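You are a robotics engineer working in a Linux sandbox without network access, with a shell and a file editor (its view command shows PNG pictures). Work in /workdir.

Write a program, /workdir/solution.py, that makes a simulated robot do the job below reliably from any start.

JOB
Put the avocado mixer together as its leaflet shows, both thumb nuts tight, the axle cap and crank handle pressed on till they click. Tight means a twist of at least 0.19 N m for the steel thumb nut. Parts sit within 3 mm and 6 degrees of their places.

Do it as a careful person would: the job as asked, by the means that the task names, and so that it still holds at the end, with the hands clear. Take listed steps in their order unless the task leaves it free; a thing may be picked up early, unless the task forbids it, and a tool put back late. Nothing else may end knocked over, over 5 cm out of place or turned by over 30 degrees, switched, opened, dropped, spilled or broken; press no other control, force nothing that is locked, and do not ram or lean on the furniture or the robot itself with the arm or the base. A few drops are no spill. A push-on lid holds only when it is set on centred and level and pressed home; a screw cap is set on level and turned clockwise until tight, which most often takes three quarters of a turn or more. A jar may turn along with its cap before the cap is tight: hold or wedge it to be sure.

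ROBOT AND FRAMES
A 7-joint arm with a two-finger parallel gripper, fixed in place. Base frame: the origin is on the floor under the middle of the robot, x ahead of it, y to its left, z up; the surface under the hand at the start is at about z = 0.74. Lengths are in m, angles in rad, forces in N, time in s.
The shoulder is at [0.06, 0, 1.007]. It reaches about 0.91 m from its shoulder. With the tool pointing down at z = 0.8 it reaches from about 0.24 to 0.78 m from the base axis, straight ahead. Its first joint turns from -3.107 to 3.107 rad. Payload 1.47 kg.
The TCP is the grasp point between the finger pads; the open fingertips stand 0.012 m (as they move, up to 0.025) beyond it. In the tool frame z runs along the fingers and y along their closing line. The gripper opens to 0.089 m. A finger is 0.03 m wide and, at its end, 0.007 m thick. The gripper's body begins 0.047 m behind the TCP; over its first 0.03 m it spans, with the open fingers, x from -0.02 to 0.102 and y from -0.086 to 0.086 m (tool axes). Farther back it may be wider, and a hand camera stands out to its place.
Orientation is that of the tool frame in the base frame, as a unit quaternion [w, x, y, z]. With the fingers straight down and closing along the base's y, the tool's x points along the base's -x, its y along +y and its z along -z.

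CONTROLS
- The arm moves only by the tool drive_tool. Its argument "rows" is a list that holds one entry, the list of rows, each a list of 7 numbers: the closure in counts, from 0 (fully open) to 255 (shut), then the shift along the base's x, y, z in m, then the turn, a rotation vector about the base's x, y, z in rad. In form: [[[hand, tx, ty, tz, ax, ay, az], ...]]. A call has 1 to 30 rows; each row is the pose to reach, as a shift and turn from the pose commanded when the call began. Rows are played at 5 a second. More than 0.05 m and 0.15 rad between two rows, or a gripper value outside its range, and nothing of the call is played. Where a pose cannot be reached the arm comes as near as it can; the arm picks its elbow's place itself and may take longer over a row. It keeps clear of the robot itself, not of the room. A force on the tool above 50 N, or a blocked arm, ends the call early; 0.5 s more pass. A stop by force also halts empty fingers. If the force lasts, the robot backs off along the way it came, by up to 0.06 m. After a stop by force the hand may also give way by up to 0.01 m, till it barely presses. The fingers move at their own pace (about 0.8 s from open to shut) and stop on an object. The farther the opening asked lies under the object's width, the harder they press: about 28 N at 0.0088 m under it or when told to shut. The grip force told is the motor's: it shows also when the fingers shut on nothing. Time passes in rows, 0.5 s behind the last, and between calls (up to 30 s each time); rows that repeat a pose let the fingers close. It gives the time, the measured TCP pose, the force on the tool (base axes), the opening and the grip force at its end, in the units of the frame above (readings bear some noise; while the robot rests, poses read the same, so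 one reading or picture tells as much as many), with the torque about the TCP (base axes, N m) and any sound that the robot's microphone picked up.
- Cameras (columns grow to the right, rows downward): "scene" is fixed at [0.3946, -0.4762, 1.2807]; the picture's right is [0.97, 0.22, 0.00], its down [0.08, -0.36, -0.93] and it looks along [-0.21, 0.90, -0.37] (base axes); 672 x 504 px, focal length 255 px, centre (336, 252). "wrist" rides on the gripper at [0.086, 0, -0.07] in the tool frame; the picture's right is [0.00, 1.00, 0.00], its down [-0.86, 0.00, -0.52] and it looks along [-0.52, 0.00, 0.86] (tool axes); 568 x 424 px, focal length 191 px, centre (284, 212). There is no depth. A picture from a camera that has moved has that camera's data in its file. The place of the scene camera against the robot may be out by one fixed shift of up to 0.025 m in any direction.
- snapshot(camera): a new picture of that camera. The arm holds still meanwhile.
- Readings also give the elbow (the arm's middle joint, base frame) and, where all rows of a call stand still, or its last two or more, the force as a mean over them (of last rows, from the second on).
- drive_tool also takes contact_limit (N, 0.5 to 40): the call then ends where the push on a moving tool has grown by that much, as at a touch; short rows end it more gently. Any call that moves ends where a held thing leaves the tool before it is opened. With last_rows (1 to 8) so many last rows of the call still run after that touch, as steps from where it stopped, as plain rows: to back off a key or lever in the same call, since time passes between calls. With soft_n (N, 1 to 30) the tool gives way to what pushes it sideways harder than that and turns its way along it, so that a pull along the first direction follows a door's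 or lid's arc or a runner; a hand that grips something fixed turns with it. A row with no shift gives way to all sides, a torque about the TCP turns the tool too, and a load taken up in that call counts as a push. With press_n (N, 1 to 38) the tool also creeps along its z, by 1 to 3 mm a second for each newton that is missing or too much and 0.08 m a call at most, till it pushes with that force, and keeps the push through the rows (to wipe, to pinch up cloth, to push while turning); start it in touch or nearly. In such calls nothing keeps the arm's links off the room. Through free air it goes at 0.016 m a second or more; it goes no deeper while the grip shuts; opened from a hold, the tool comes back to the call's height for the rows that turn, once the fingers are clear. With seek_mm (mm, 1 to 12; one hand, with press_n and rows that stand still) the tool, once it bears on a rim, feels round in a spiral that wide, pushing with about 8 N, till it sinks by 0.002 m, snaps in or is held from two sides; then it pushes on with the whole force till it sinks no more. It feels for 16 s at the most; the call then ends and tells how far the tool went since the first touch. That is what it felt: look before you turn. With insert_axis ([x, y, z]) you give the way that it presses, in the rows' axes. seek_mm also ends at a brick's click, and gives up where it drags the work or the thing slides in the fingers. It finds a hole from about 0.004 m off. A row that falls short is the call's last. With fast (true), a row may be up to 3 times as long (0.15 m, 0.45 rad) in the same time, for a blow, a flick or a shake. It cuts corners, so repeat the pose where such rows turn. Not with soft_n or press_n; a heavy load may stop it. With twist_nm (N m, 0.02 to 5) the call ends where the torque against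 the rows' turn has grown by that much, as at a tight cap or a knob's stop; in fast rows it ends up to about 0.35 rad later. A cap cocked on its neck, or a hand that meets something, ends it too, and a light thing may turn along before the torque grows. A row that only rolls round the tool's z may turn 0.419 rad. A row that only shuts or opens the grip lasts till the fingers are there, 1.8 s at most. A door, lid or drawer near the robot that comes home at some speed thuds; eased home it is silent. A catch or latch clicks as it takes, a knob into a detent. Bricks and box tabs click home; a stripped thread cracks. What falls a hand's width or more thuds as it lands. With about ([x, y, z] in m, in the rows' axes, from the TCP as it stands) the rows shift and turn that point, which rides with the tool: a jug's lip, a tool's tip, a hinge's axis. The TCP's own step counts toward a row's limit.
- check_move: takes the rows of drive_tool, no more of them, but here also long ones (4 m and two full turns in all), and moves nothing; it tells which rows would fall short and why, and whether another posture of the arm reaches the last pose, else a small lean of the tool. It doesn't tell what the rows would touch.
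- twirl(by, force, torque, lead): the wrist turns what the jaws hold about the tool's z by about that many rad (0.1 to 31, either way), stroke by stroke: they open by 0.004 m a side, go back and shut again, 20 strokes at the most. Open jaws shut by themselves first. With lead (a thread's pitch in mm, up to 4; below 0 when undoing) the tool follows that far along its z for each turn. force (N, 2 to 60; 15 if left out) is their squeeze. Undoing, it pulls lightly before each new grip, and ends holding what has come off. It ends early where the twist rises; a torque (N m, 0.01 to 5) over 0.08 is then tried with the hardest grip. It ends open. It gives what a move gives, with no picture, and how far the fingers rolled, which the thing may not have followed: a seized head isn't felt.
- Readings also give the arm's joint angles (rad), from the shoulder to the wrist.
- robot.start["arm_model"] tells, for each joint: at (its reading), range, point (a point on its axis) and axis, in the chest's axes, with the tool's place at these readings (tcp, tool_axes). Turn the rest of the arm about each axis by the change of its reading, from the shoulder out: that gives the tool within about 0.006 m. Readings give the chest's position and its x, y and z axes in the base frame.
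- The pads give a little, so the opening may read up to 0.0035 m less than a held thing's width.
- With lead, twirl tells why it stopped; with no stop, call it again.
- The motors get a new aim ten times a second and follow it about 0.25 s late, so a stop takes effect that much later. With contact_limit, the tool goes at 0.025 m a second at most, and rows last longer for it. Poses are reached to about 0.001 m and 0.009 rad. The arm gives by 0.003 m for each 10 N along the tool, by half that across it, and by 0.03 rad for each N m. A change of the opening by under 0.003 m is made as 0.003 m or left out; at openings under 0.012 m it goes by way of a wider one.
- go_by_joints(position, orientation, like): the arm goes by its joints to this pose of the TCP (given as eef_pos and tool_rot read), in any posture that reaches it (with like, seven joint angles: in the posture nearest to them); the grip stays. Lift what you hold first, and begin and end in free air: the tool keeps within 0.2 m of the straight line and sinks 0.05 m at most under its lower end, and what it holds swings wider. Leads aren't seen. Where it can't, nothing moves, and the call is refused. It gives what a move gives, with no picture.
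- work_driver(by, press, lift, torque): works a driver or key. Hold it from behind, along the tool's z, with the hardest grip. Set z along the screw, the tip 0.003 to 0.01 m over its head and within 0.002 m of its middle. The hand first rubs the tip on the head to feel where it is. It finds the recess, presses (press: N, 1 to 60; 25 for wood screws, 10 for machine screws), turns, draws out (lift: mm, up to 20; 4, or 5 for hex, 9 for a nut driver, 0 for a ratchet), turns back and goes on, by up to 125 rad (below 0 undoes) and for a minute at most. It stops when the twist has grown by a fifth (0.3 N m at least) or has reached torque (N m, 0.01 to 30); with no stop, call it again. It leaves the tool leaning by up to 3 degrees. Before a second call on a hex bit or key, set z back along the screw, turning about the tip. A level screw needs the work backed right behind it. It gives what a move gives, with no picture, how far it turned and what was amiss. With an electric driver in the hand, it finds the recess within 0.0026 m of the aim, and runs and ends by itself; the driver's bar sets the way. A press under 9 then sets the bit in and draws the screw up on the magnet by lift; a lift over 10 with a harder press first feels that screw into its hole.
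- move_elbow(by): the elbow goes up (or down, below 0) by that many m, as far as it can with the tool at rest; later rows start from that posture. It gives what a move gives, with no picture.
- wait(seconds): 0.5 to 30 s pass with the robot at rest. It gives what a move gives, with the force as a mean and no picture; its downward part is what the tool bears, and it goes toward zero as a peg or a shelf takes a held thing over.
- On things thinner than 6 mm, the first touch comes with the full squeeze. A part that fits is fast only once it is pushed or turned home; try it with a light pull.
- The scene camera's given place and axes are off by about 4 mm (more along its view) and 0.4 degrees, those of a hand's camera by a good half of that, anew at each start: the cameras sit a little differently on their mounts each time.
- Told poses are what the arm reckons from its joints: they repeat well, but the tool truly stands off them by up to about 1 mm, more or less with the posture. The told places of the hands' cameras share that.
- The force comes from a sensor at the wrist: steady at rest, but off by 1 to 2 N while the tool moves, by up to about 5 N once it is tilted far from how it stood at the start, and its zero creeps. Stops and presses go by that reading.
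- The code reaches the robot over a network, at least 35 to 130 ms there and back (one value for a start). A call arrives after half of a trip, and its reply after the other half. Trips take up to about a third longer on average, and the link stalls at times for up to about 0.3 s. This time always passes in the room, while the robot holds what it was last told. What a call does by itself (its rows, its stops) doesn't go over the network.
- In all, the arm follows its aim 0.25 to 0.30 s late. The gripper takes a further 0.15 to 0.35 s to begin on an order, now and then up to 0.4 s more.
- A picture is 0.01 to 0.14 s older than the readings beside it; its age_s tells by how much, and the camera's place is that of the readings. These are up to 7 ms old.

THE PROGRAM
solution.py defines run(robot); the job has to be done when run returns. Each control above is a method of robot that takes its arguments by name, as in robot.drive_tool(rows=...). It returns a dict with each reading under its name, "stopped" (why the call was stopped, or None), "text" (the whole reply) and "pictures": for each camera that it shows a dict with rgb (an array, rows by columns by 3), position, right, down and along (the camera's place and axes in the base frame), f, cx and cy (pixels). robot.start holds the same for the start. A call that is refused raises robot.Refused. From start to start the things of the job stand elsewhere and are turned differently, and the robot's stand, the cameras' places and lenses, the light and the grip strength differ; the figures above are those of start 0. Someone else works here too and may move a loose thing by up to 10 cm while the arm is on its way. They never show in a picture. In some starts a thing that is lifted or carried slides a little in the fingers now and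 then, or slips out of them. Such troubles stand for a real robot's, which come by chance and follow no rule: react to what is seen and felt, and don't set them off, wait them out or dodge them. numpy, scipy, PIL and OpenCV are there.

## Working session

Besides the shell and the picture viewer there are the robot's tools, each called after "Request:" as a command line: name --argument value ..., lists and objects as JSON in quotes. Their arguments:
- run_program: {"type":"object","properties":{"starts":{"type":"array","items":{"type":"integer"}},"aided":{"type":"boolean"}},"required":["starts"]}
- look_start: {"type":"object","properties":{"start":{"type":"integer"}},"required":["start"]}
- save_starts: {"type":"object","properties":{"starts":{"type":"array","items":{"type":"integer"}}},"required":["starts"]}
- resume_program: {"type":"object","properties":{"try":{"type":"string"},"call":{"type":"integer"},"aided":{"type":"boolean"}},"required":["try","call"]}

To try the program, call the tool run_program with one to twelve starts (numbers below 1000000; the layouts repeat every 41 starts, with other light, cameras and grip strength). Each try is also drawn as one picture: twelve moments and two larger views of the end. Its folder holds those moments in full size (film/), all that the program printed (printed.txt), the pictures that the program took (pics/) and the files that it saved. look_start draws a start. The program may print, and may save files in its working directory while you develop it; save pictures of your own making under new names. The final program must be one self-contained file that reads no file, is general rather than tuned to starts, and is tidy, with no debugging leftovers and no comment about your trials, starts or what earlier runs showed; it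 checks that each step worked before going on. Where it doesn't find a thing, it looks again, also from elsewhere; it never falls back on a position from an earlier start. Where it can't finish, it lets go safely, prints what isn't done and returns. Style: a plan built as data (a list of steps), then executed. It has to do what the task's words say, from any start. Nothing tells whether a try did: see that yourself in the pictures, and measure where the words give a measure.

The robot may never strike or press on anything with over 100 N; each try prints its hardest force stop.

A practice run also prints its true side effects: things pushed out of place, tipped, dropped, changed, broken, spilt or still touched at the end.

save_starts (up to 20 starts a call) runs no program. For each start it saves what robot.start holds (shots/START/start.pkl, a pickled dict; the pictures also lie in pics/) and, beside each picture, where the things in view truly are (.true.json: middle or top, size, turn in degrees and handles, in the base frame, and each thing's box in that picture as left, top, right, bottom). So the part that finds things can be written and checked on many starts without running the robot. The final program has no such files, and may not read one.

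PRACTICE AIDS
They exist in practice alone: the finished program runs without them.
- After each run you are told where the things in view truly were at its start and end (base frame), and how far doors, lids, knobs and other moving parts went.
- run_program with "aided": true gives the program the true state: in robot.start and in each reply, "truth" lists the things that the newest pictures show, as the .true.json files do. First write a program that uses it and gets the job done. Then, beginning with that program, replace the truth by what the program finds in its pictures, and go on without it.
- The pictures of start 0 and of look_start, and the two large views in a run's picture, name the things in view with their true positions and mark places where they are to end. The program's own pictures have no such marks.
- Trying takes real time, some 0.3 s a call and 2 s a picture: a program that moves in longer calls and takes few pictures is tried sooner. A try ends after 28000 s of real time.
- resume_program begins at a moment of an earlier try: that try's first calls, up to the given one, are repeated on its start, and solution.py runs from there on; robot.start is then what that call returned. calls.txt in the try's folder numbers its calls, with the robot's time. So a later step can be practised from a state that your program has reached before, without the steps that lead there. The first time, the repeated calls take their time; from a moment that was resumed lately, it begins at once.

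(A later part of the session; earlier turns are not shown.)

```bash
cd /workdir/dev && cat src/50_bench.py src/55_pilot.py src/60_eye.py
```

```text
# ---------------------------------------------------------------- what is known of the table

LOW = TABLE + 0.06


class Bench:
    """The parts with their poses, and the lie of the land round them."""

    def __init__(self):
        self.parts = make_parts()
        self.stand = self.parts["stand"]
        self.top = self.bare = self.searched = np.ones((WORLD.side, WORLD.side), bool)
        self.ground = np.full(self.top.shape, TABLE, np.float32)

    def known(self, *skipped):
        return [part for part in self.parts.values() if part.pose and part not in skipped]

    def fitted(self):
        return [part for part in self.known() if part.seat]

    def bulks(self, *skipped):
        return [(part.bulk, part.pose) for part in self.known(*skipped)]

    def screens(self, part):
        """The things that may hide some of a part."""
        return [(other.shape, other.pose) for other in self.known(part) if other.name != "bowl"]

    def past_mixer(self, views):
        """The views without what the mixer hides of the table."""
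        fitted = [(part.bulk, part.pose) for part in self.fitted() if part.name != "bowl"]
        return [view.past(fitted) for view in views]

    def relief(self, *skipped):
        return Relief(self.bulks(*skipped), self.ground)

    def note_table(self, views):
        """Limits the search for parts to the table top, a little overhang and what can be reached."""
        self.top = table_top(views)
        self.bare = sky(views, [], [0])[0] & self.top
        self.searched = (distance_to(self.top) < 0.03) & (distance_to(self.bare) < 0.075) & WORLD.around(SHOULDER, 0.89)

    def note_ground(self, views):
        """Maps what is no part. Where the table shows neither bare nor under a part, there is at least a low rack."""
        standing = [(shape, pose) for shape, pose in self.bulks() if pose(shape.corners)[:, 2].min() < TABLE + 5 * MM]
        self.bare |= cv2.dilate(covered(standing), disc(4)).astype(bool) & self.top
        self.bare = cv2.morphologyEx(np.uint8(self.bare), cv2.MORPH_CLOSE, disc(2)) > 0
        self.ground = carve(views, self.bulks(), self.top)
        self.ground[self.top & ~self.bare & (self.ground < TABLE + RACK * MM)] = TABLE + RACK * MM

    def room(self, *skipped):
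        """How far each cell lies from anything but bare table."""
        return distance_to(~self.bare | (covered(self.bulks(*skipped)) > 0))

    def clashes(self, part, pose):
        """Whether a part so posed would lie within another thing."""
        points = pose((part.shape.corners[::5] + part.shape.middle) / 2)
        inside = [shape.distance(other.inverse()(points)) < 1 * MM for shape, other in nearby(self.bulks(part), pose.p)]
        return bool(inside) and np.any(inside, 0).mean() > 0.3

    def levels(self, part, centre, reach):
        """The heights at which a part may rest near a point, each with the cells where it may."""
        tops = self.relief(part).exact
        slack = disc(4)
        levels = {TABLE: self.searched & (cv2.erode(tops, slack) == TABLE)}
        for level in part.ledges:
            support = np.abs(np.where(self.bare | (tops > TABLE), tops, TABLE + RACK * MM) - level) < 2 * MM
            levels[level] = self.searched & (cv2.dilate(np.uint8(support), slack) > 0)
        wanted = WORLD.around(centre, reach)
        if part.handled:
            wanted &= cv2.dilate(self.ground, slack) < LOW
        for spot in part.absent:
            wanted &= ~WORLD.around(spot, max(20 * MM, 0.7 * part.shape.size))
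        return {level: cells & wanted for level, cells in levels.items() if level == TABLE or cells[wanted].any()}

    def candidates(self, part, views, centre, reach, spots=7):
        """(likeness, pose) for a part within reach of a point and clear of the other things, the best first."""
        found = []
        for low, levels in itertools.groupby(self.levels(part, centre, reach).items(), lambda entry: entry[0] < LOW):
            usable = self.past_mixer(views) if low else views
            found += matches(part, usable, centre, reach, dict(levels), self.screens(part), spots)
        return (entry for entry in sorted(found, key=lambda entry: -entry[0]) if not self.clashes(part, entry[1]))

    def search(self, part, views, centre, reach, spots=7):
        return next(self.candidates(part, views, centre, reach, spots), (0, None))

    def over_stand(self, point):
        return self.stand.shape.distance(at_height(self.stand.pose.inverse()(point), 5 * MM)[None])[0] < 0

    def away_from_mixer(self, point):
        """The bearing that leads away from the mixer, for a low point close beside it; otherwise None."""
        x, y, _ = self.stand.pose.inverse()(point)
        away = np.array([x - np.clip(x, -0.07, 0.07), y, 0])
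        if self.parts["gear deck"].seat and point[2] < TABLE + 0.11 and np.linalg.norm(away) < 0.1:
            return bearing(self.stand.pose.R @ away)
        return None

    def behind_stand(self, points):
        """Whether the mixer will stand between the robot and these points."""
        rays, stand = (points - SHOULDER)[..., :2], self.stand.pose.p
        lengths = np.linalg.norm(rays, axis=-1)
        return (lengths > radius(stand)) & (rays @ heading(azimuth(stand))[:2] > lengths * np.cos(24 * DEG))

    def move_stand(self, pose):
        """Notes a new pose of the stand, with all that is fitted to it."""
        pose = upright(at_height(pose.p, TABLE), pose.yaw)
        shift, self.stand.pose = pose @ self.stand.pose.inverse(), pose
        for part in self.fitted():
            part.pose = shift @ part.pose

    def claim(self, part):
        """Notes a part as found. If that is where its twin was thought to be, it is the twin that is missing."""
        for twin in self.known(part):
            if twin.shape is part.shape and not twin.seat and np.linalg.norm(twin.middle - part.middle) < 12 * MM:
                twin.pose, twin.last_seen, twin.handled = None, part.last_seen, part.handled
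        part.absent, part.last_seen = [], part.middle

    def guests(self, holder):
        return [part for part in self.parts.values() if part.home and part.home[0] == holder.name and not part.handled]

    def find_holder(self, holder, views, centre, reach):
        """Finds a holder at the place and in the turn at which its parts show in it too, and notes them there."""
        guests, options = self.guests(holder), []
        for guest in guests:
            guest.pose = None
        for (score, found), spin in itertools.product(self.candidates(holder, views, centre, reach), (0, HALF)):
            pose = found.turned(UP * spin)
            places = [(guest, upright(pose(np.array(guest.home[1]) * MM), pose.yaw)) for guest in guests]
            gaps = [np.linalg.norm(flat(place.p - spot)) for guest, place in places for spot in guest.absent]
            if score > 0.05 and all(gap > 0.02 for gap in gaps):
                filled = np.mean([standing_fit(guest, place, views) for guest, place in places])
                options.append((score * filled, pose, places))
        log("   holder", holder.name, *(("%.3f" % o[0], o[1].p[:2].round(3).tolist()) for o in sorted(options, key=lambda o: -o[0])[:3]))  #D
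        if options:
            _, holder.pose, places = max(options, key=lambda option: option[0])
            for guest, place in places:
                guest.pose = place

    def find_missing(self, views, centre, reach):
        for part in self.parts.values():
            if part.pose is None and self.guests(part):
                self.find_holder(part, views, centre, reach)
            elif part.pose is None and (part.handled or not part.home):
                score, pose = self.search(part, views, centre, reach)
                part.pose = pose if score > 0.08 else None


class Pilot:
    """Takes the hand, and the part in it, over all that stands on the table."""

    def __init__(self, arm, bench):
        self.arm, self.bench = arm, bench
        self.part = self.grasp = self.hold = self.source = None

    def carry(self, part, grasp=None, hold=None):
        """Notes the part in the fingers, or None, with its grasp and its pose in the tool frame."""
        self.part, self.grasp, self.hold, self.source = part, grasp, hold, part and part.pose
        self.arm.held_width = self.arm.opening if part else 0

    def loaded(self, skin):
        return np.vstack([skin, self.hold(self.part.bulk.skin)]) if self.part else skin

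    def route(self, goal):
        """The way round to a clear height over the goal, rising no higher and no sooner than the things between ask."""
        start, relief, skin = self.arm.aim, self.bench.relief(), self.loaded(hand_skin(self.arm.opening))
        track = [start, *arc(start, goal)]
        heights = np.array([pose.p[2] for pose in track])
        if self.part:
            heights[1:-1] = heights.min()
        elif np.linalg.norm(flat(goal.p - start.p)) > 0.15:
            heights = heights.clip(TABLE + 0.2)

        def poses():
            return [within_reach(pose.at(z)) for pose, z in zip(track, heights)]

        for _ in range(2):
            clear = [pose.p[2] + relief.depth(relief.wide, np.vstack([pose(skin), forearm_skin(pose)])) + 12 * MM
                     for pose in poses()]
            heights = np.max([heights, clear, clear[:1] + clear[:-1], clear[1:] + clear[-1:]], 0).clip(None, CEILING)
            heights = np.minimum(np.maximum.accumulate(heights), np.maximum.accumulate(heights[::-1])[::-1])
        return climb(start, heights[0]) + poses()[1:]

    def go_over(self, goal, down=False):
        """Goes to a clear height over the goal, or down to it."""
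        def travel():
            way = self.route(goal)
            self.arm.move(*way, *([goal] + climb(goal, way[-1].p[2]))[-2::-1] * down)

        try:
            travel()
        except OutOfReach:
            log("   NOTE posture", np.round(self.arm.reply["joint angles"], 1))  #D
            self.arm.reset_posture()
            travel()
        self.arm.raise_elbow()

    def descend(self, goal, force):
        """Comes down on the goal until the push grows by that force. Returns whether it got there."""
        return self.arm.touch(goal, force, climb(goal, self.arm.aim.p[2])[::-1])


# ---------------------------------------------------------------- looking

CAMERA = np.array([0.086, 0.0, -0.07])
ANY_HAND = hand_skin(14 * MM, 50 * MM, FULL_OPENING)
CLOSE = (3, 2, 1.5, 1.5)
SURVEY_HEIGHT = 1.04
SURVEY_RINGS = ((0.42, 90, (62, 34, 6, -22)), (0.63, -90, (-58, -36, -14, 8, 30)))


def first_direction(views):
    """The azimuth at which the views show green things on the blue table."""
    chart = Chart(SHOULDER, 0.9, 0.01)
    green, table = (cv2.blur(chart.shares(views, colour, [TABLE + 0.01])[0], (size, size))
                    for colour, size in (("green", 15), ("table", 41)))
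    return azimuth(chart.places().reshape(-1, 3)[np.argmax(green * table)])


class Eye:
    """Takes pictures with the hand camera and keeps the bench true to them."""

    def __init__(self, pilot):
        self.pilot, self.arm, self.bench = pilot, pilot.arm, pilot.bench
        self.correction = Pose()
        self.direction = first_direction([View(picture) for picture in self.arm.robot.start["pictures"].values()])
        self.overview = []

    def shoot(self, with_load=False):
        screens = [(hand_shape(self.arm.opening), self.arm.here)]
        if self.pilot.part and not with_load:
            screens.append((self.pilot.part.bulk, self.arm.here @ self.pilot.hold))
        return View(self.arm.robot.snapshot(camera="wrist")["pictures"]["wrist"], self.correction, screens)

    def raised(self, tool, relief):
        """The pose, raised till the hand is well clear at any opening."""
        points = np.vstack([tool(self.pilot.loaded(ANY_HAND)), forearm_skin(tool)])
        return tool.shifted(UP * max(0, relief.depth(relief.wide, points) + 13 * MM))

    def viewpoint(self, point, yaw, beyond, height, relief):
        """A tool pose with the camera that high over a point and that far beyond it, or as near to that as can be."""
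        for pitch, back in ((0, 0), (14, 0), (28, 0.035), (42, 0.08)):
            tool = pointing_down(np.zeros(3), yaw, pitch * DEG)
            camera = point + (beyond - back) * heading(yaw) + height * UP
            tool = self.raised(tool.shifted(camera - tool(CAMERA)), relief)
            if stretch(tool) < ARM_REACH:
                break
        return within_reach(self.raised(within_reach(tool), relief))

    def shoot_from(self, tools):
        views = []
        for tool in tools:
            self.pilot.go_over(tool, down=True)
            views.append(self.shoot())
        return views

    def look_from(self, point, bearings, distance, height):
        """Views of a point from that far off in these directions."""
        relief, outward = self.bench.relief(), azimuth(point)
        stations = [(point + distance * heading(outward + roll), outward + np.clip(roll, -2, 2))
                    for roll in np.sort(wrap(bearings - outward))]
        return self.shoot_from(self.viewpoint(station, yaw, 0, height, relief) for station, yaw in stations)

    def look_at(self, point, height=0.125):
        """Two views of a point: from above and aslant, or both from its free side if it lies beside the mixer."""
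        relief, outward, away = self.bench.relief(), azimuth(point), self.bench.away_from_mixer(point)
        if away is not None:
            return self.look_from(point, away + np.array([35, -35]) * DEG, 0.08, height)
        side = np.sign(wrap(lean_of(self.arm.aim)[1] - outward)) or 1
        return self.shoot_from(self.viewpoint(point, outward + way * 35 * DEG, beyond, height, relief)
                               for way, beyond in ((side, 0.055), (-side, 0.0)))

    def look_about(self, point):
        """Views of the table round a point, or from all sides of the mixer if that is near."""
        stand = self.bench.stand.pose
        if self.bench.away_from_mixer(at_height(point, TABLE)) is None:
            return self.look_at(at_height(point, TABLE), 0.25)
        return self.look_from(stand.p, stand.yaw + np.array([35, 145, -145, -35]) * DEG, 0.17, 0.3)

    def look_round(self):
        """Views of the whole table."""
        relief = self.bench.relief()
        tools = [pointing_down(at_height(SHOULDER + r * heading(az), SURVEY_HEIGHT), az + roll * DEG)
                 for r, roll, angles in SURVEY_RINGS for az in self.direction + np.array(angles) * DEG]
        self.overview = self.shoot_from(within_reach(self.raised(tool, relief)) for tool in tools)
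        self.bench.note_table(self.overview)

    def find_stand(self):
        stand = self.bench.stand
        for direction in (self.direction, 45 * DEG, -45 * DEG, 110 * DEG, -110 * DEG):
            self.direction = direction
            self.look_round()
            score, pose = self.bench.search(stand, self.overview, SHOULDER + 0.45 * heading(direction), 0.6)
            if score > 0.08:
                break
        else:
            raise Trouble("the stand is nowhere to be seen")
        if abs(wrap(azimuth(pose.p) - self.direction)) > 15 * DEG:
            self.direction = azimuth(pose.p)
            self.look_round()
        things = [(stand.shape, pose, np.array([4, 4, 0.01, 0.01, 0.01, 2]))]
        self.correction = calibrate(things, best_views(self.overview, pose.p, 5))
        self.apply_correction(self.overview)
        level = upright(at_height(pose.p, TABLE), pose.yaw)
        stand.pose = refine(stand.shape, level, best_views(self.overview, pose.p, 5), ON_TABLE)

    def apply_correction(self, views):
        for view in views:
            view.pose = view.told @ self.correction

    def take_stock(self):
        """Finds all loose things in the overview and maps the rest."""
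        for part in self.bench.known(self.bench.stand):
            if not part.seat:
                part.pose = None
        self.bench.find_missing(self.overview, SHOULDER + 0.45 * heading(self.direction), 0.6)
        self.bench.note_ground(self.overview)

    def survey(self, shift):
        """Looks over the whole table anew, from places that are shifted by that angle."""
        self.direction += shift
        self.look_round()
        self.take_stock()

    def calibrate(self):
        """Finds the camera's offset by rolling the hand close over a bar."""
        bench, stand = self.bench, self.bench.stand
        for bar in (bench.parts["top plate"], bench.parts["gear deck"]):
            if bar.pose and radius(bar.middle) < 0.68:
                relief, outward = bench.relief(), azimuth(bar.middle)
                tools = [pointing_down(bar.middle + 0.06 * UP, outward + roll * DEG) for roll in (-135, -45, 45, 135)]
                views = self.shoot_from(within_reach(self.raised(tool, relief)) for tool in tools)
                if self.examine(bar, views):
                    things = [(stand.shape, stand.pose, np.array(ON_TABLE)),
                              (bar.shape, bar.pose, np.array([3, 3, 3, 2, 2, 2]))]
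                    self.correction = calibrate(things, views + best_views(self.overview, stand.pose.p, 6))
                    return self.apply_correction(self.overview)

    def examine(self, part, views):
        """Measures a part where it is thought to be. Returns whether it is there."""
        bench, spot = self.bench, part.middle
        others = nearby(bench.screens(part), spot)
        if (part.home or bench.over_stand(spot)) and part.pose.tilt < 10 * DEG:
            turns = [part.pose.turned(UP * angle * DEG) for angle in (range(-6, 7, 3) if part.period == HALF else [0])]
            rough = slide(part.shape, turns, views, grid(12 * MM, 1 * MM), others)
            part.pose = measure(part, rough, views, others, [part.pose.p[2]])
            shown = likeness(part, part.pose, views, others) > (0.12 if part.home else 0.05)
        else:
            views = bench.past_mixer(views) if spot[2] < LOW else views
            rough = [pose for _, pose in itertools.islice(bench.candidates(part, views, spot, 0.025, spots=2), 4)]
            rough.append(settle(part, part.pose, views, others))
            poses = [measure(part, pose, views, others, [TABLE, *part.ledges]) for pose in rough]
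            part.pose = max(poses, key=lambda pose: close_likeness(part, pose, views, others))
            score = likeness(part, part.pose, views, others)
            log("   search", part.name, "%.2f" % score)  #D
            shown = score > 0.5 or (score > 0.2 and not self.mistaken(part, score, views))
        part.fit = agreement(part.shape, part.pose, views, others)
        return shown and part.fit > 0.27

    def mistaken(self, part, score, views):
        """Whether another loose part fits better where this one is thought to be; that one is then noted there."""
        spot, kept, part.pose = part.middle, part.pose, None
        rivals = [rival for rival in self.bench.parts.values() if rival.colour == part.colour
                  and rival.shape is not part.shape and rival.grips and not (rival.seat or rival.home)]
        found = [(rival, *self.bench.search(rival, views, spot, 0.015, spots=1)) for rival in rivals]
        part.pose = kept
        for rival, better, pose in found:
            if better > 1.1 * score and np.linalg.norm(pose(rival.shape.middle) - spot) < 0.015:
                rival.pose, rival.absent = pose, []
                return True
        return False

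    def relocate(self, part, views, centre, reach):
        """Looks for a part round a point; one that came in a holder is first sought by that."""
        bench = self.bench
        part.pose = None
        if part.home and not part.handled:
            bench.find_holder(bench.parts[part.home[0]], views, centre, reach + 0.05)
        else:
            score, pose = bench.search(part, views, centre, reach, spots=20 if part.handled else 7)
            part.pose = pose if score > 0.06 else None

    def locate(self, part):
        """Finds the exact pose of a loose part, looking ever more widely if it isn't where it was."""
        around = []
        for attempt in range(10):
            if attempt in (1, 2, 3) and part.last_seen is not None:
                around = around or self.look_about(part.last_seen)
                self.relocate(part, around, part.last_seen, 0.15 * attempt)
            elif attempt in (5, 8):
                part.absent, part.handled = [], part.handled or attempt == 8
                self.survey((5 if attempt == 5 else -10) * DEG)
            elif attempt:
                self.relocate(part, self.overview, SHOULDER + 0.45 * heading(self.direction), 0.6)
            if part.pose:
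                spot = part.middle
                if self.examine(part, self.look_at(at_height(spot, part.pose(part.shape.corners)[:, 2].max()))):
                    return self.bench.claim(part)
                log("   not at", part.name, spot.round(3), attempt)  #D
                part.pose, part.last_seen = None, spot if attempt == 0 else part.last_seen
                part.absent += [spot] if attempt else []
        raise Trouble("it is nowhere to be seen")

    def still_there(self, part):
        """Whether a new picture shows the part where it was measured.
        A place that was doubted and then measured again holds."""
        views, others = [self.shoot()], nearby(self.bench.screens(part), part.middle)
        shifts = grid(8 * MM, 0.8 * MM)
        scores = agreement(part.shape, part.pose, views, others, shifts)
        close = scores[np.linalg.norm(shifts, axis=1) < 2.5 * MM].max()
        log("   there? %.2f of %.2f, fit %.2f" % (close, scores.max(), part.fit), (shifts[scores.argmax()] / MM).round(1))  #D
        if close > max(0.85 * scores.max(), 0.45 * part.fit):
            return True
        before, part.doubted = part.doubted, part.middle
        return before is not None and np.linalg.norm(before - part.middle) < 2 * MM

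    def check_hold(self):
        """Corrects the pose of the part in the fingers, if a picture shows that it has slid."""
        pilot, tool, view = self.pilot, self.arm.here, self.shoot(with_load=True)
        shape, pivot, believed = pilot.part.shape, pilot.grasp.contact, tool @ pilot.hold

        def fit(option):
            return agreement(shape, option, [view], shifts=grid(1.5 * MM, 0.75 * MM)).max()

        kept = max(fit(believed.shifted(UP * rise * MM)) for rise in (-1, 0, 1))
        slid = [believed.shifted(UP * rise * MM) for rise in (*range(-15, -2), 3, 4, 5)]
        turned = [believed.turned(tool.R[:, 1] * sign * angle * DEG, believed(pivot)).shifted(UP * rise * MM)
                  for sign in (1, -1) for angle in (3, 4.5, 6, 8, 10, 13, 16, 20) for rise in (0, -6)]
        options = [(1.1 * kept, believed)] + [(fit(pose), pose) for pose in slid]
        options += [(fit(pose) / 1.08, pose) for pose in turned]
        pose = max(options, key=lambda option: option[0])[1]
        if pilot.grasp.grip.wall:
            pose = refine(shape, pose, [view], (1, 2, 0.5, 2, 2, 0.3), pivot=pivot, axes=tool.R, reaches=CLOSE)
        log("   hold %.2f %.2f" % (kept, max(option[0] for option in options[1:])), ((pose(pivot) - believed(pivot)) @ tool.R / MM).round(1), (turn_vector(pose.R @ believed.R.T) @ tool.R / DEG).round(1))  #D
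        pilot.hold = tool.inverse() @ pose
        view.clear &= 1 - view.outline([(pilot.part.bulk, pose)])
        return view

    def stand_fit(self, pose, views):
        fitted = [(part.shape, pose @ part.seat) for part in self.bench.fitted()]
        return agreement(self.bench.stand.shape, pose, views, fitted)

    def stand_stayed(self, view):
        stand = self.bench.stand
        scores = [self.stand_fit(stand.pose.shifted(shift), [view]) for shift in grid(1.5 * MM, 1.5 * MM)]
        log("   stand stayed? %.2f of %.2f" % (max(scores), stand.fit))  #D
        return max(scores) > 0.5 * stand.fit

    def track_stand(self, views, reach=3 * MM):
        """Measures the stand anew, and seeks it farther off if it isn't within reach of where it was."""
        bench, stand = self.bench, self.bench.stand
        fitted = [(part.shape, part.pose) for part in bench.fitted()]
        angles = np.linspace(-1, 1, 2 * int(reach / (2 * MM)) + 1) * reach / 0.12
        turns = [stand.pose.turned(UP * angle) for angle in angles]
        rough = slide(stand.shape, turns, views, grid(reach, 1.5 * MM), fitted)
        pose = refine(stand.shape, rough, views, ON_TABLE, fitted)
        if self.stand_fit(pose, views) < 0.7 * stand.fit:
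            found = matches(stand, views, stand.pose.p, 0.14, {TABLE: bench.searched}, [], 3)
            poses = [upright(at_height(other.p, TABLE), pose.yaw + wrap(other.yaw - pose.yaw, HALF))
                     for _, other in found]
            pose = max([pose] + [refine(stand.shape, other, views, ON_TABLE) for other in poses],
                       key=lambda option: self.stand_fit(option, views))
        jump = np.linalg.norm(pose(stand.shape.corners) - stand.pose(stand.shape.corners), axis=1).max()
        bench.move_stand(pose if jump > 1.2 * MM or not stand.fit else stand.pose.towards(pose, 0.5))
        stand.fit = self.stand_fit(stand.pose, views)
        log("   stand jump %.1f fit %.2f" % (jump / MM, stand.fit))  #D

    def inspect(self, x=0.0, reach=3 * MM):
        """Looks at the stand, about x along it, and measures it and the parts on it that guide others."""
        bench, stand = self.bench, self.bench.stand
        top = max([TABLE + 0.12] + [part.top[2] for part in bench.fitted()])
        views = self.look_at(at_height(stand.pose(EX * x), top), 0.13)
        self.track_stand(views, reach)
        for part in bench.fitted():
            if part.name in GUIDES:
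                start = upright(stand.pose(part.seat.p), part.pose.yaw)
                spread = (0.7, 0.7, 0.7, 1, 1, 5) if part.name != "gear deck" else (0.7, 0.7, 0.7, 0.5, 0.2, 0.3)
                part.pose = refine(part.shape, start, views, spread, bench.screens(part), np.zeros(3), reaches=CLOSE)
        return views

    def seated(self, part, seat, views, short=0.0):
        """Whether the views show a part on its seat, or at most that much short of it.
        Otherwise it is noted where they show it."""
        others = nearby(self.bench.screens(part), seat.p)
        starts = [slide(part.shape, [seat], views, np.arange(*heights)[:, None] * MM * UP, others)
                  for heights in ((-4, 3), (3, 80))]
        spread = (1.5, 1.5, 2, 2, 2, 4 if part.period else 0.01)
        poses = [refine(part.shape, pose, views, spread, others) for pose in starts]
        scores = [agreement(part.shape, pose, views, others) for pose in poses]
        best = int(scores[1] > 1.15 * scores[0])
        log("   seated? %.2f %.2f" % tuple(scores), *(((p.p - seat.p) / MM).round(1) for p in poses), "tilt %.1f" % (poses[best].tilt / DEG))  #D
        shown = scores[best] > 0.26 and colour_shares(part, poses[best], views)[0, 0] > 0.18
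        part.pose, part.fit = poses[best] if shown else None, scores[best]
        off, allowed = poses[best](part.shape.peak) - seat(part.shape.peak), 2.3 * MM + 0.02 * part.shape.height + short
        return shown and np.hypot(*off[:2]) < 3.5 * MM and off[2] < allowed and part.pose.tilt < 6 * DEG
```

```bash
cd /workdir/dev && cat src/70_grasp.py
```

```text
# ---------------------------------------------------------------- choosing grasps

PAD = 15
HIT = 10
MILD = (0, 8, -8, 16, -16, 24, -24)
STEEP = MILD + (34, -34, 45, -45, 55, -55)
ANY_PITCH = STEEP + tuple(sign * pitch for pitch in (40, 50, 70, 90, 110, 125, 135, 145, 180) for sign in (1, -1))
MOST_LEAN = 58 * DEG


@dataclass
class Grasp:
    """A tool pose in a part's frame, and the middle of the contact there.
    Grasps of one kind differ only in their direction."""
    grip: Grip
    tool: Pose
    contact: np.ndarray
    kind: tuple

    @property
    def width(self):
        return self.grip.width * MM

    @property
    def opened(self):
        return min(self.width + 12 * MM, FULL_OPENING)

    @property
    def eased(self):
        return max(self.width + 7 * MM, 14 * MM)


def cheapest(options, surcharge, enough):
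    """Of (cost, option) pairs, the (total, result) with the least total. surcharge gives an option's
    further cost and its result; it is called for the cheap ones first, until enough of them were possible."""
    best, possible = (np.inf, None), 0
    for cost, option in sorted(options, key=lambda entry: entry[0]):
        if cost >= best[0] or possible >= enough:
            break
        extra, result = surcharge(option)
        possible += extra < np.inf
        if cost + extra < best[0]:
            best = cost + extra, result
    return best


def pad_places(grip, pitch):
    """Ways to lay the pads on a grip's line at that pitch: (cost, z at which the line meets the pads' end,
    place along that end, z of the contact's middle, how much deeper the pads go for a sure hold)."""
    low, high = grip.span
    way = np.sign(np.cos(pitch))
    drift = way * np.sin(pitch)
    for depth, along in itertools.product((0, 1.5, 4, 8, -4), (0, 7, -7, 11, -11, 13, -13)):
        first, last = max(0, -depth), min((PAD - np.sign(drift) * along) / max(abs(drift), 1e-9), high - low - depth)
        middle = (first + last) / 2
        aside = abs(along + drift * middle)
        by_corner = aside > 11.5
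        if last - first >= 4 and aside < 13.2 and (depth >= 0 or not grip.wall):
            z = low + depth if way > 0 else high - depth
            cost = 5 / (last - first) - 5 / (high - low) + (aside / PAD) ** 2 + 0.03 * abs(depth) + 3 * by_corner
            yield cost, z, along, z + way * middle, max(0, 2 - middle * abs(np.cos(pitch)))


def grasps(part, grips, pitches):
    """(cost, grasp) for the ways to take a part with the fingers closing about level."""
    for grip, pitch in itertools.product(grips, np.array(pitches) * DEG):
        frame, places = Pose(R=lying(*grip.frame)), list(pad_places(grip, pitch))
        up = (part.pose @ frame).R[2]
        level = bearing(up) + 90 * DEG if grip.closings == ALL_ROUND and np.hypot(*up[:2]) > 0.05 else 0
        for closing in np.array(grip.closings) * DEG + level:
            tool = pointing_down(np.zeros(3), closing + 90 * DEG, pitch)
            tool = tool.turned(grip.wall * DEG * unit(np.cross(UP, [*grip.at, 0])))
            skew = abs(tool.R[:, 1] @ up)
            if skew < np.sin(32 * DEG) and tool.axis @ up < -np.cos(MOST_LEAN):
                for cost, z, along, middle, deeper in places:
                    tip = np.array([along * MM, 0, fingertip(grip.width * MM) - deeper * MM])
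                    pose = frame @ tool.shifted(np.array([*grip.at, z]) * MM - tool.R @ tip)
                    kind = tuple(np.round(pose.inverse()([UP, -UP]).ravel(), 4))
                    cost += min(abs(pitch) / (12 * DEG), 3) + 2 * (tool.axis @ up + 1) + grip.doubt
                    cost += 0 if grip.wall else 10 * skew + abs(grip.at[0]) / 20
                    yield cost, Grasp(grip, pose, frame(np.array([*grip.at, middle]) * MM), kind)


def fingers_pass(part, grasp):
    """Whether the fingers get straight down to a grasp without meeting the part itself."""
    if grasp.grip.wall:
        return True
    fingers = grasp.tool(finger_skin(grasp.opened))
    points = np.vstack([grasp.tool(finger_skin(grasp.width + 4 * MM))]
                       + [fingers + part.pose.R[2] * h * MM for h in (5, 11, 18, 26, 35)])
    points = points[np.linalg.norm(points - part.shape.middle, axis=1) < part.shape.size + 2 * MM]
    return not len(points) or part.shape.distance(points).min() > 0.9 * MM


def awkwardness(tool, skin, relief, lift):
    """What speaks against a tool pose from which the hand has to rise by lift; infinite if it is ruled out."""
    if not (reachable(tool) and reachable(tool.shifted(UP * lift))):
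        return np.inf
    crowding = relief.crowding(np.vstack([tool(skin), forearm_skin(tool)]) - UP * MM)
    strain = float(ramp(stretch(tool.shifted(UP * lift)), ARM_REACH - 0.02, ARM_REACH)
                   + 2 * ramp(standoff(tool), 0.24, ARM_NEAR) + 2 * ramp(abs(wrist_turn(tool)), 2.0, WRIST_RANGE))
    return crowding + strain + 0.1 * abs(wrist_turn(tool)) if crowding < HIT else np.inf


class Planner:
    """Finds a grasp that suits a part both where it lies and where it is to go."""

    def __init__(self, bench):
        self.bench = bench

    def plan(self, part, grips, pitches, places, lift, any_turn):
        """The cost and the best (grasp, tool pose at the destination), or None.
        places(grasp) lists (cost, tool pose) there; any_turn: the part's turn about its axis there doesn't matter."""
        relief, known = self.bench.relief(part), {}

        def surcharge(grasp):
            tool = part.pose @ grasp.tool
            if not reachable(tool) or (any_turn and known.get(grasp.kind, (0,))[0] == np.inf):
                return np.inf, None
            cost = awkwardness(tool, hand_skin(grasp.width, grasp.opened), relief, 0.035)
            if cost == np.inf or not fingers_pass(part, grasp):
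                return np.inf, None
            cost += sum(3 for failed in part.failed if tool.angle_to(failed) < 25 * DEG)
            if not (any_turn and grasp.kind in known):
                skin = hand_skin(grasp.width, grasp.eased)
                known[grasp.kind] = cheapest(places(grasp),
                                             lambda there: (awkwardness(there, skin, relief, lift), there), 30)
            return cost + known[grasp.kind][0], (grasp, known[grasp.kind][1])

        best = cheapest(grasps(part, grips, pitches), surcharge, 60)
        log("   plan", part.name, len(pitches), "%.1f" % best[0], *(["pitch %.0f" % (np.arctan2(best[1][0].tool.R[2, 0], -best[1][0].tool.R[2, 2]) / DEG), best[1][0].grip.width, (best[1][0].contact / MM).round(1), "roll %.0f %.0f" % (wrist_turn(part.pose @ best[1][0].tool) / DEG, wrist_turn(best[1][1]) / DEG)] if best[1] else []))  #D
        return best

    def to_seat(self, part, seat, entry, pitches):
        """A plan to bring a part straight down on its seat, turned any way that its symmetry allows;
        a fallen shaft, any way at all."""
        relief, skin = self.bench.relief(part), seat(part.bulk.skin)
        inward = -heading(azimuth(seat.p))
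        lift = max(entry, *(relief.depth(relief.exact, skin + inward * gap) for gap in (0.02, 0.04, 0.06))) + 10 * MM
        period = 0 if part.home and part.pose.tilt > 25 * DEG else part.period
        seats = [seat @ upright(np.zeros(3), yaw) for yaw in np.arange(0, FULL - 0.01, period or 15 * DEG)]

        def places(grasp):
            return [(0, turned @ grasp.tool) for turned in seats]

        return self.plan(part, part.grips, pitches, places, lift, not period)[1]

    def free_spots(self, part, near):
        """Bare spots within easy reach, in various turns, on which a part can be set down: (cost, further cost
        of taking it up again aslant if it lies with its top along the spot's x, pose of the spot)."""
        room, places, relief = self.bench.room(part), WORLD.places(), self.bench.relief(part)
        corners = part.bulk.corners - part.bulk.middle
        spare = room - (corners[:, 1] if is_bar(part) else np.hypot(*corners[:, :2].T)).max()
        reach = np.linalg.norm((places - SHOULDER)[..., :2], axis=-1)
        cost = 3 * np.linalg.norm(places - flat(near), axis=-1) + 2 * ramp(spare, 0.06, 0.005)
        cost += 2 * ramp(reach, 0.6, 0.68)
        cost += 3 * self.bench.behind_stand(places)
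        cost[(spare < 5 * MM) | (reach < 0.36) | (reach > 0.68)] = np.inf
        aslant, skin, spots = pointing_down((0.02, 0, 0.03), HALF, 54 * DEG), hand_skin(40 * MM), []
        while len(spots) < 7 * 12 and cost.min() < np.inf:
            cell = np.unravel_index(np.argmin(cost), cost.shape)
            for yaw in np.arange(12) * 30 * DEG:
                spot = upright(at_height(places[cell], TABLE), yaw)
                if not is_bar(part) or WORLD.read(room, spot(part.bulk.skin)).min() > 8 * MM:
                    spots.append((float(cost[cell]), min(awkwardness(spot @ aslant, skin, relief, 0.035), 20), spot))
            cost[WORLD.around(places[cell], 0.06)] = np.inf
        return spots

    @staticmethod
    def rests_on(part, grasp, spots, rest):
        """(cost, tool pose) for setting a grasped part on these spots in that way of lying. If need be it is let go
        from a little height, or so little aslant that it rights itself."""
        turns = [turn(grasp.tool.R[:, 1] * sign * rest[1] * DEG) for sign in (1, -1)]
        if part.period > HEX or any(grasp.grip.frame):
            turns = [lying(*rest)]
        pose = Pose(R=min(turns, key=lambda rotation: rotation[2] @ grasp.tool.axis))
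        standing = pose.tilt < 25 * DEG
        ways, places = [(0, pose.turned(UP * (0 if standing else -bearing(pose.axis))))], []
        if standing and part.period <= HEX:
            lean = turn_vector(turn_between(pose.R @ grasp.tool.axis, -UP))
            ways.append((2, pose.turned(lean * min(1, part.shape.tipping / 2 / (np.linalg.norm(lean) + 1e-9)))))
        for doubt, pose in ways:
            tool = pose.shifted(-at_height(pose(part.shape.middle), pose(part.shape.corners)[:, 2].min())) @ grasp.tool
            drop = max(0, 1.5 * MM - tool(hand_skin(grasp.width, grasp.opened))[:, 2].min())
            if drop < (7 if standing else 13) * MM and tool.axis[2] < -np.cos(MOST_LEAN) and abs(tool.R[2, 1]) < 0.35:
                places += [(cost + doubt + 0.5 * drop / MM + (0 if standing else again), spot @ tool.shifted(UP * drop))
                           for cost, again, spot in spots]
        return places

    def to_table(self, part, limit, seat=None):
        """A plan to set a part down within easy reach, as upright as one move under that cost can make it,
        and so turned that the wrist need not roll far between there and the seat."""
        spots, options = self.free_spots(part, part.middle), []

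        def askew(pose):
            roll = wrap(pose.yaw - azimuth(pose.p) - seat.yaw + azimuth(seat.p)) if seat and part.period == FULL else 0
            return 6 * float(ramp(abs(roll), 90 * DEG, HALF))

        def places(grasp):
            return [(cost + askew(tool @ grasp.tool.inverse()), tool)
                    for cost, tool in self.rests_on(part, grasp, spots, rest)]

        for rest in sorted(part.rests, key=lambda angles: np.hypot(*angles)):
            options.append(self.plan(part, [*part.grips, *part.spare], ANY_PITCH, places, 0.04, part.period <= HEX))
            if options[-1][0] < limit:
                break
        return min(options, key=lambda option: option[0])[1]

    def out_of_hand(self, part, grasp, near):
        """A tool pose in which the part in the fingers can be set down, or None."""
        relief, skin, spots = self.bench.relief(), hand_skin(grasp.width, grasp.opened), self.free_spots(part, near)
        places = [(cost + np.hypot(*rest) / 20, tool)
                  for rest in part.rests for cost, tool in self.rests_on(part, grasp, spots, rest)]
        return cheapest(places, lambda tool: (awkwardness(tool, skin, relief, 0.04), tool), 30)[1]

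    def to_press(self, point, opening):
        """A tool pose with the fingertips on a point, or None."""
        relief, skin, options = self.bench.relief(), hand_skin(opening), []
        for roll, pitch in itertools.product(range(-120, 121, 15), (0, 10, 20, 30)):
            tool = pointing_down(np.zeros(3), azimuth(point) + roll * DEG, pitch * DEG)
            options.append((pitch / 4, tool.shifted(point - tool((-PAD * MM if pitch else 0, 0, fingertip(opening))))))
        return cheapest(options, lambda tool: (awkwardness(tool.shifted(UP * 3 * MM), skin, relief, 0.03), tool), 40)[1]

    def to_screw(self, nut):
        """The first tool pose and the angle of the longest clockwise stroke that there is room for, or None."""
        relief, grip, strokes = self.bench.relief(nut), nut.grips[0], []
        skin, seat = hand_skin(grip.width * MM, (grip.width + 7) * MM), self.bench.stand.pose(nut.seat.p)
        for pitch in (0, 10, 20, 28, 36):
            tool = pointing_down(np.zeros(3), 0, pitch * DEG)
            tool = tool.shifted(UP * 4.5 * MM - tool((-min(pitch / 2.5, 11) * MM, 0, fingertip(grip.width * MM))))
            tool = tool.shifted(UP * (4.5 * MM - tool(finger_skin(grip.width * MM))[:, 2].min()))
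            tools = [upright(seat, azimuth(seat) + roll * DEG) @ tool for roll in range(130, -131, -5)]
            free = [reachable(pose.shifted(UP * 0.02)) and relief.depth(relief.near, pose(skin)) < 0 for pose in tools]
            for clear, run in itertools.groupby(range(len(tools)), free.__getitem__):
                run = list(run)
                if clear and len(run) > 6:
                    worth = min(len(run), 16) - pitch / 4 + len(run) / 100
                    strokes.append((worth, tools[run[0]], (len(run) - 1) * 5 * DEG))
        return max(strokes, key=lambda stroke: stroke[0])[1:] if strokes else None


# ---------------------------------------------------------------- bringing the stand within reach

EASY_REACH = 0.64
TRAIL = 0.21
PULL = 0.015


def post_of(pose, side):
    return pose(side * POST * MM * EX)


def overreach(pose):
    """How far the posts stand beyond easy reach; the farther one counts most."""
    return float(np.sort([max(0, radius(post_of(pose, side)) - EASY_REACH) for side in (1, -1)]) @ (0.4, 1))


def trailed(pose, side, shift):
    """The stand's pose after a short pull at one of its posts, which it follows like a trailer."""
    axis = unit(TRAIL * side * pose.R[:, 0] + shift)
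    return upright(post_of(pose, side) + shift - POST * MM * axis, bearing(side * axis))


def plan_pulls(bench):
    """The (side, direction) of the pulls that bring both posts as near as the room on the table allows.
    With the bowl on it, the stand leaves room for the hand beside the bars."""
    start, room = bench.stand.pose, bench.room(bench.stand, *bench.fitted())
    outline = along_ring(bench.stand.shape.blocks[0].low, 8 * MM)[0]
    lack = np.maximum(7 * MM - room + distance_to(room > 0), 0)
    if bench.fitted():
        bars = [(part.shape, part.pose) for part in bench.known() if is_bar(part) and not part.seat]
        lack = np.maximum(lack, 30 * MM - distance_to(covered(bars)))

    def crowding(pose):
        return WORLD.read(lack, pose(outline)).sum()

    beam = [(overreach(start), 0, start, [])]
    best = (overreach(start) - 8 * MM, [])
    for _ in range(20):
        grown = {}
        for (_, effort, pose, moves), side, angle in itertools.product(beam, (1, -1), np.arange(12) * 30 * DEG):
            new = trailed(pose, side, PULL * heading(angle))
            if radius(post_of(pose, side)) < 0.79 and crowding(new) <= max(crowding(pose), 5 * MM):
                same = moves and moves[-1][0] == side and abs(wrap(moves[-1][1] - angle)) < 40 * DEG
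                spent = effort + (0.7 if same else 3.5) * MM
                entry = (overreach(new) + spent, spent, new, moves + [(side, angle)])
                key = (*np.round(new.p[:2] / 0.009), round(new.yaw / (4 * DEG)))
                grown[key] = min(grown.get(key, entry), entry, key=lambda option: option[0])
        beam = sorted(grown.values(), key=lambda option: option[0])[:50]
        if beam and beam[0][0] < best[0]:
            best = beam[0][0], beam[0][3]
    return best[1]


def pulling_pose(bench, side, shift):
    """A tool pose that holds a post for a pull, with the pads across the pull where the reach allows; or None."""
    post, relief, skin = post_of(bench.stand.pose, side), bench.relief(), hand_skin(30 * MM)
    options = []
    for roll, pitch in itertools.product(range(-105, 106, 15), (0, 10, 20, 30, 38)):
        tool = pointing_down(np.zeros(3), azimuth(post) + roll * DEG, pitch * DEG)
        tool = tool.shifted(post + UP * 0.13 - tool((-pitch / 3.5 * MM, 0, fingertip(8 * MM))))
        options.append((pitch / 15 + 2 * abs(heading(azimuth(post) + roll * DEG) @ unit(shift)), tool))
    options = [(cost, tool) for cost, tool in options if reachable(tool.shifted(shift + UP * 0.065))]
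    return cheapest(options, lambda tool: (awkwardness(tool, skin, relief, 0.065), tool), 40)[1]
```

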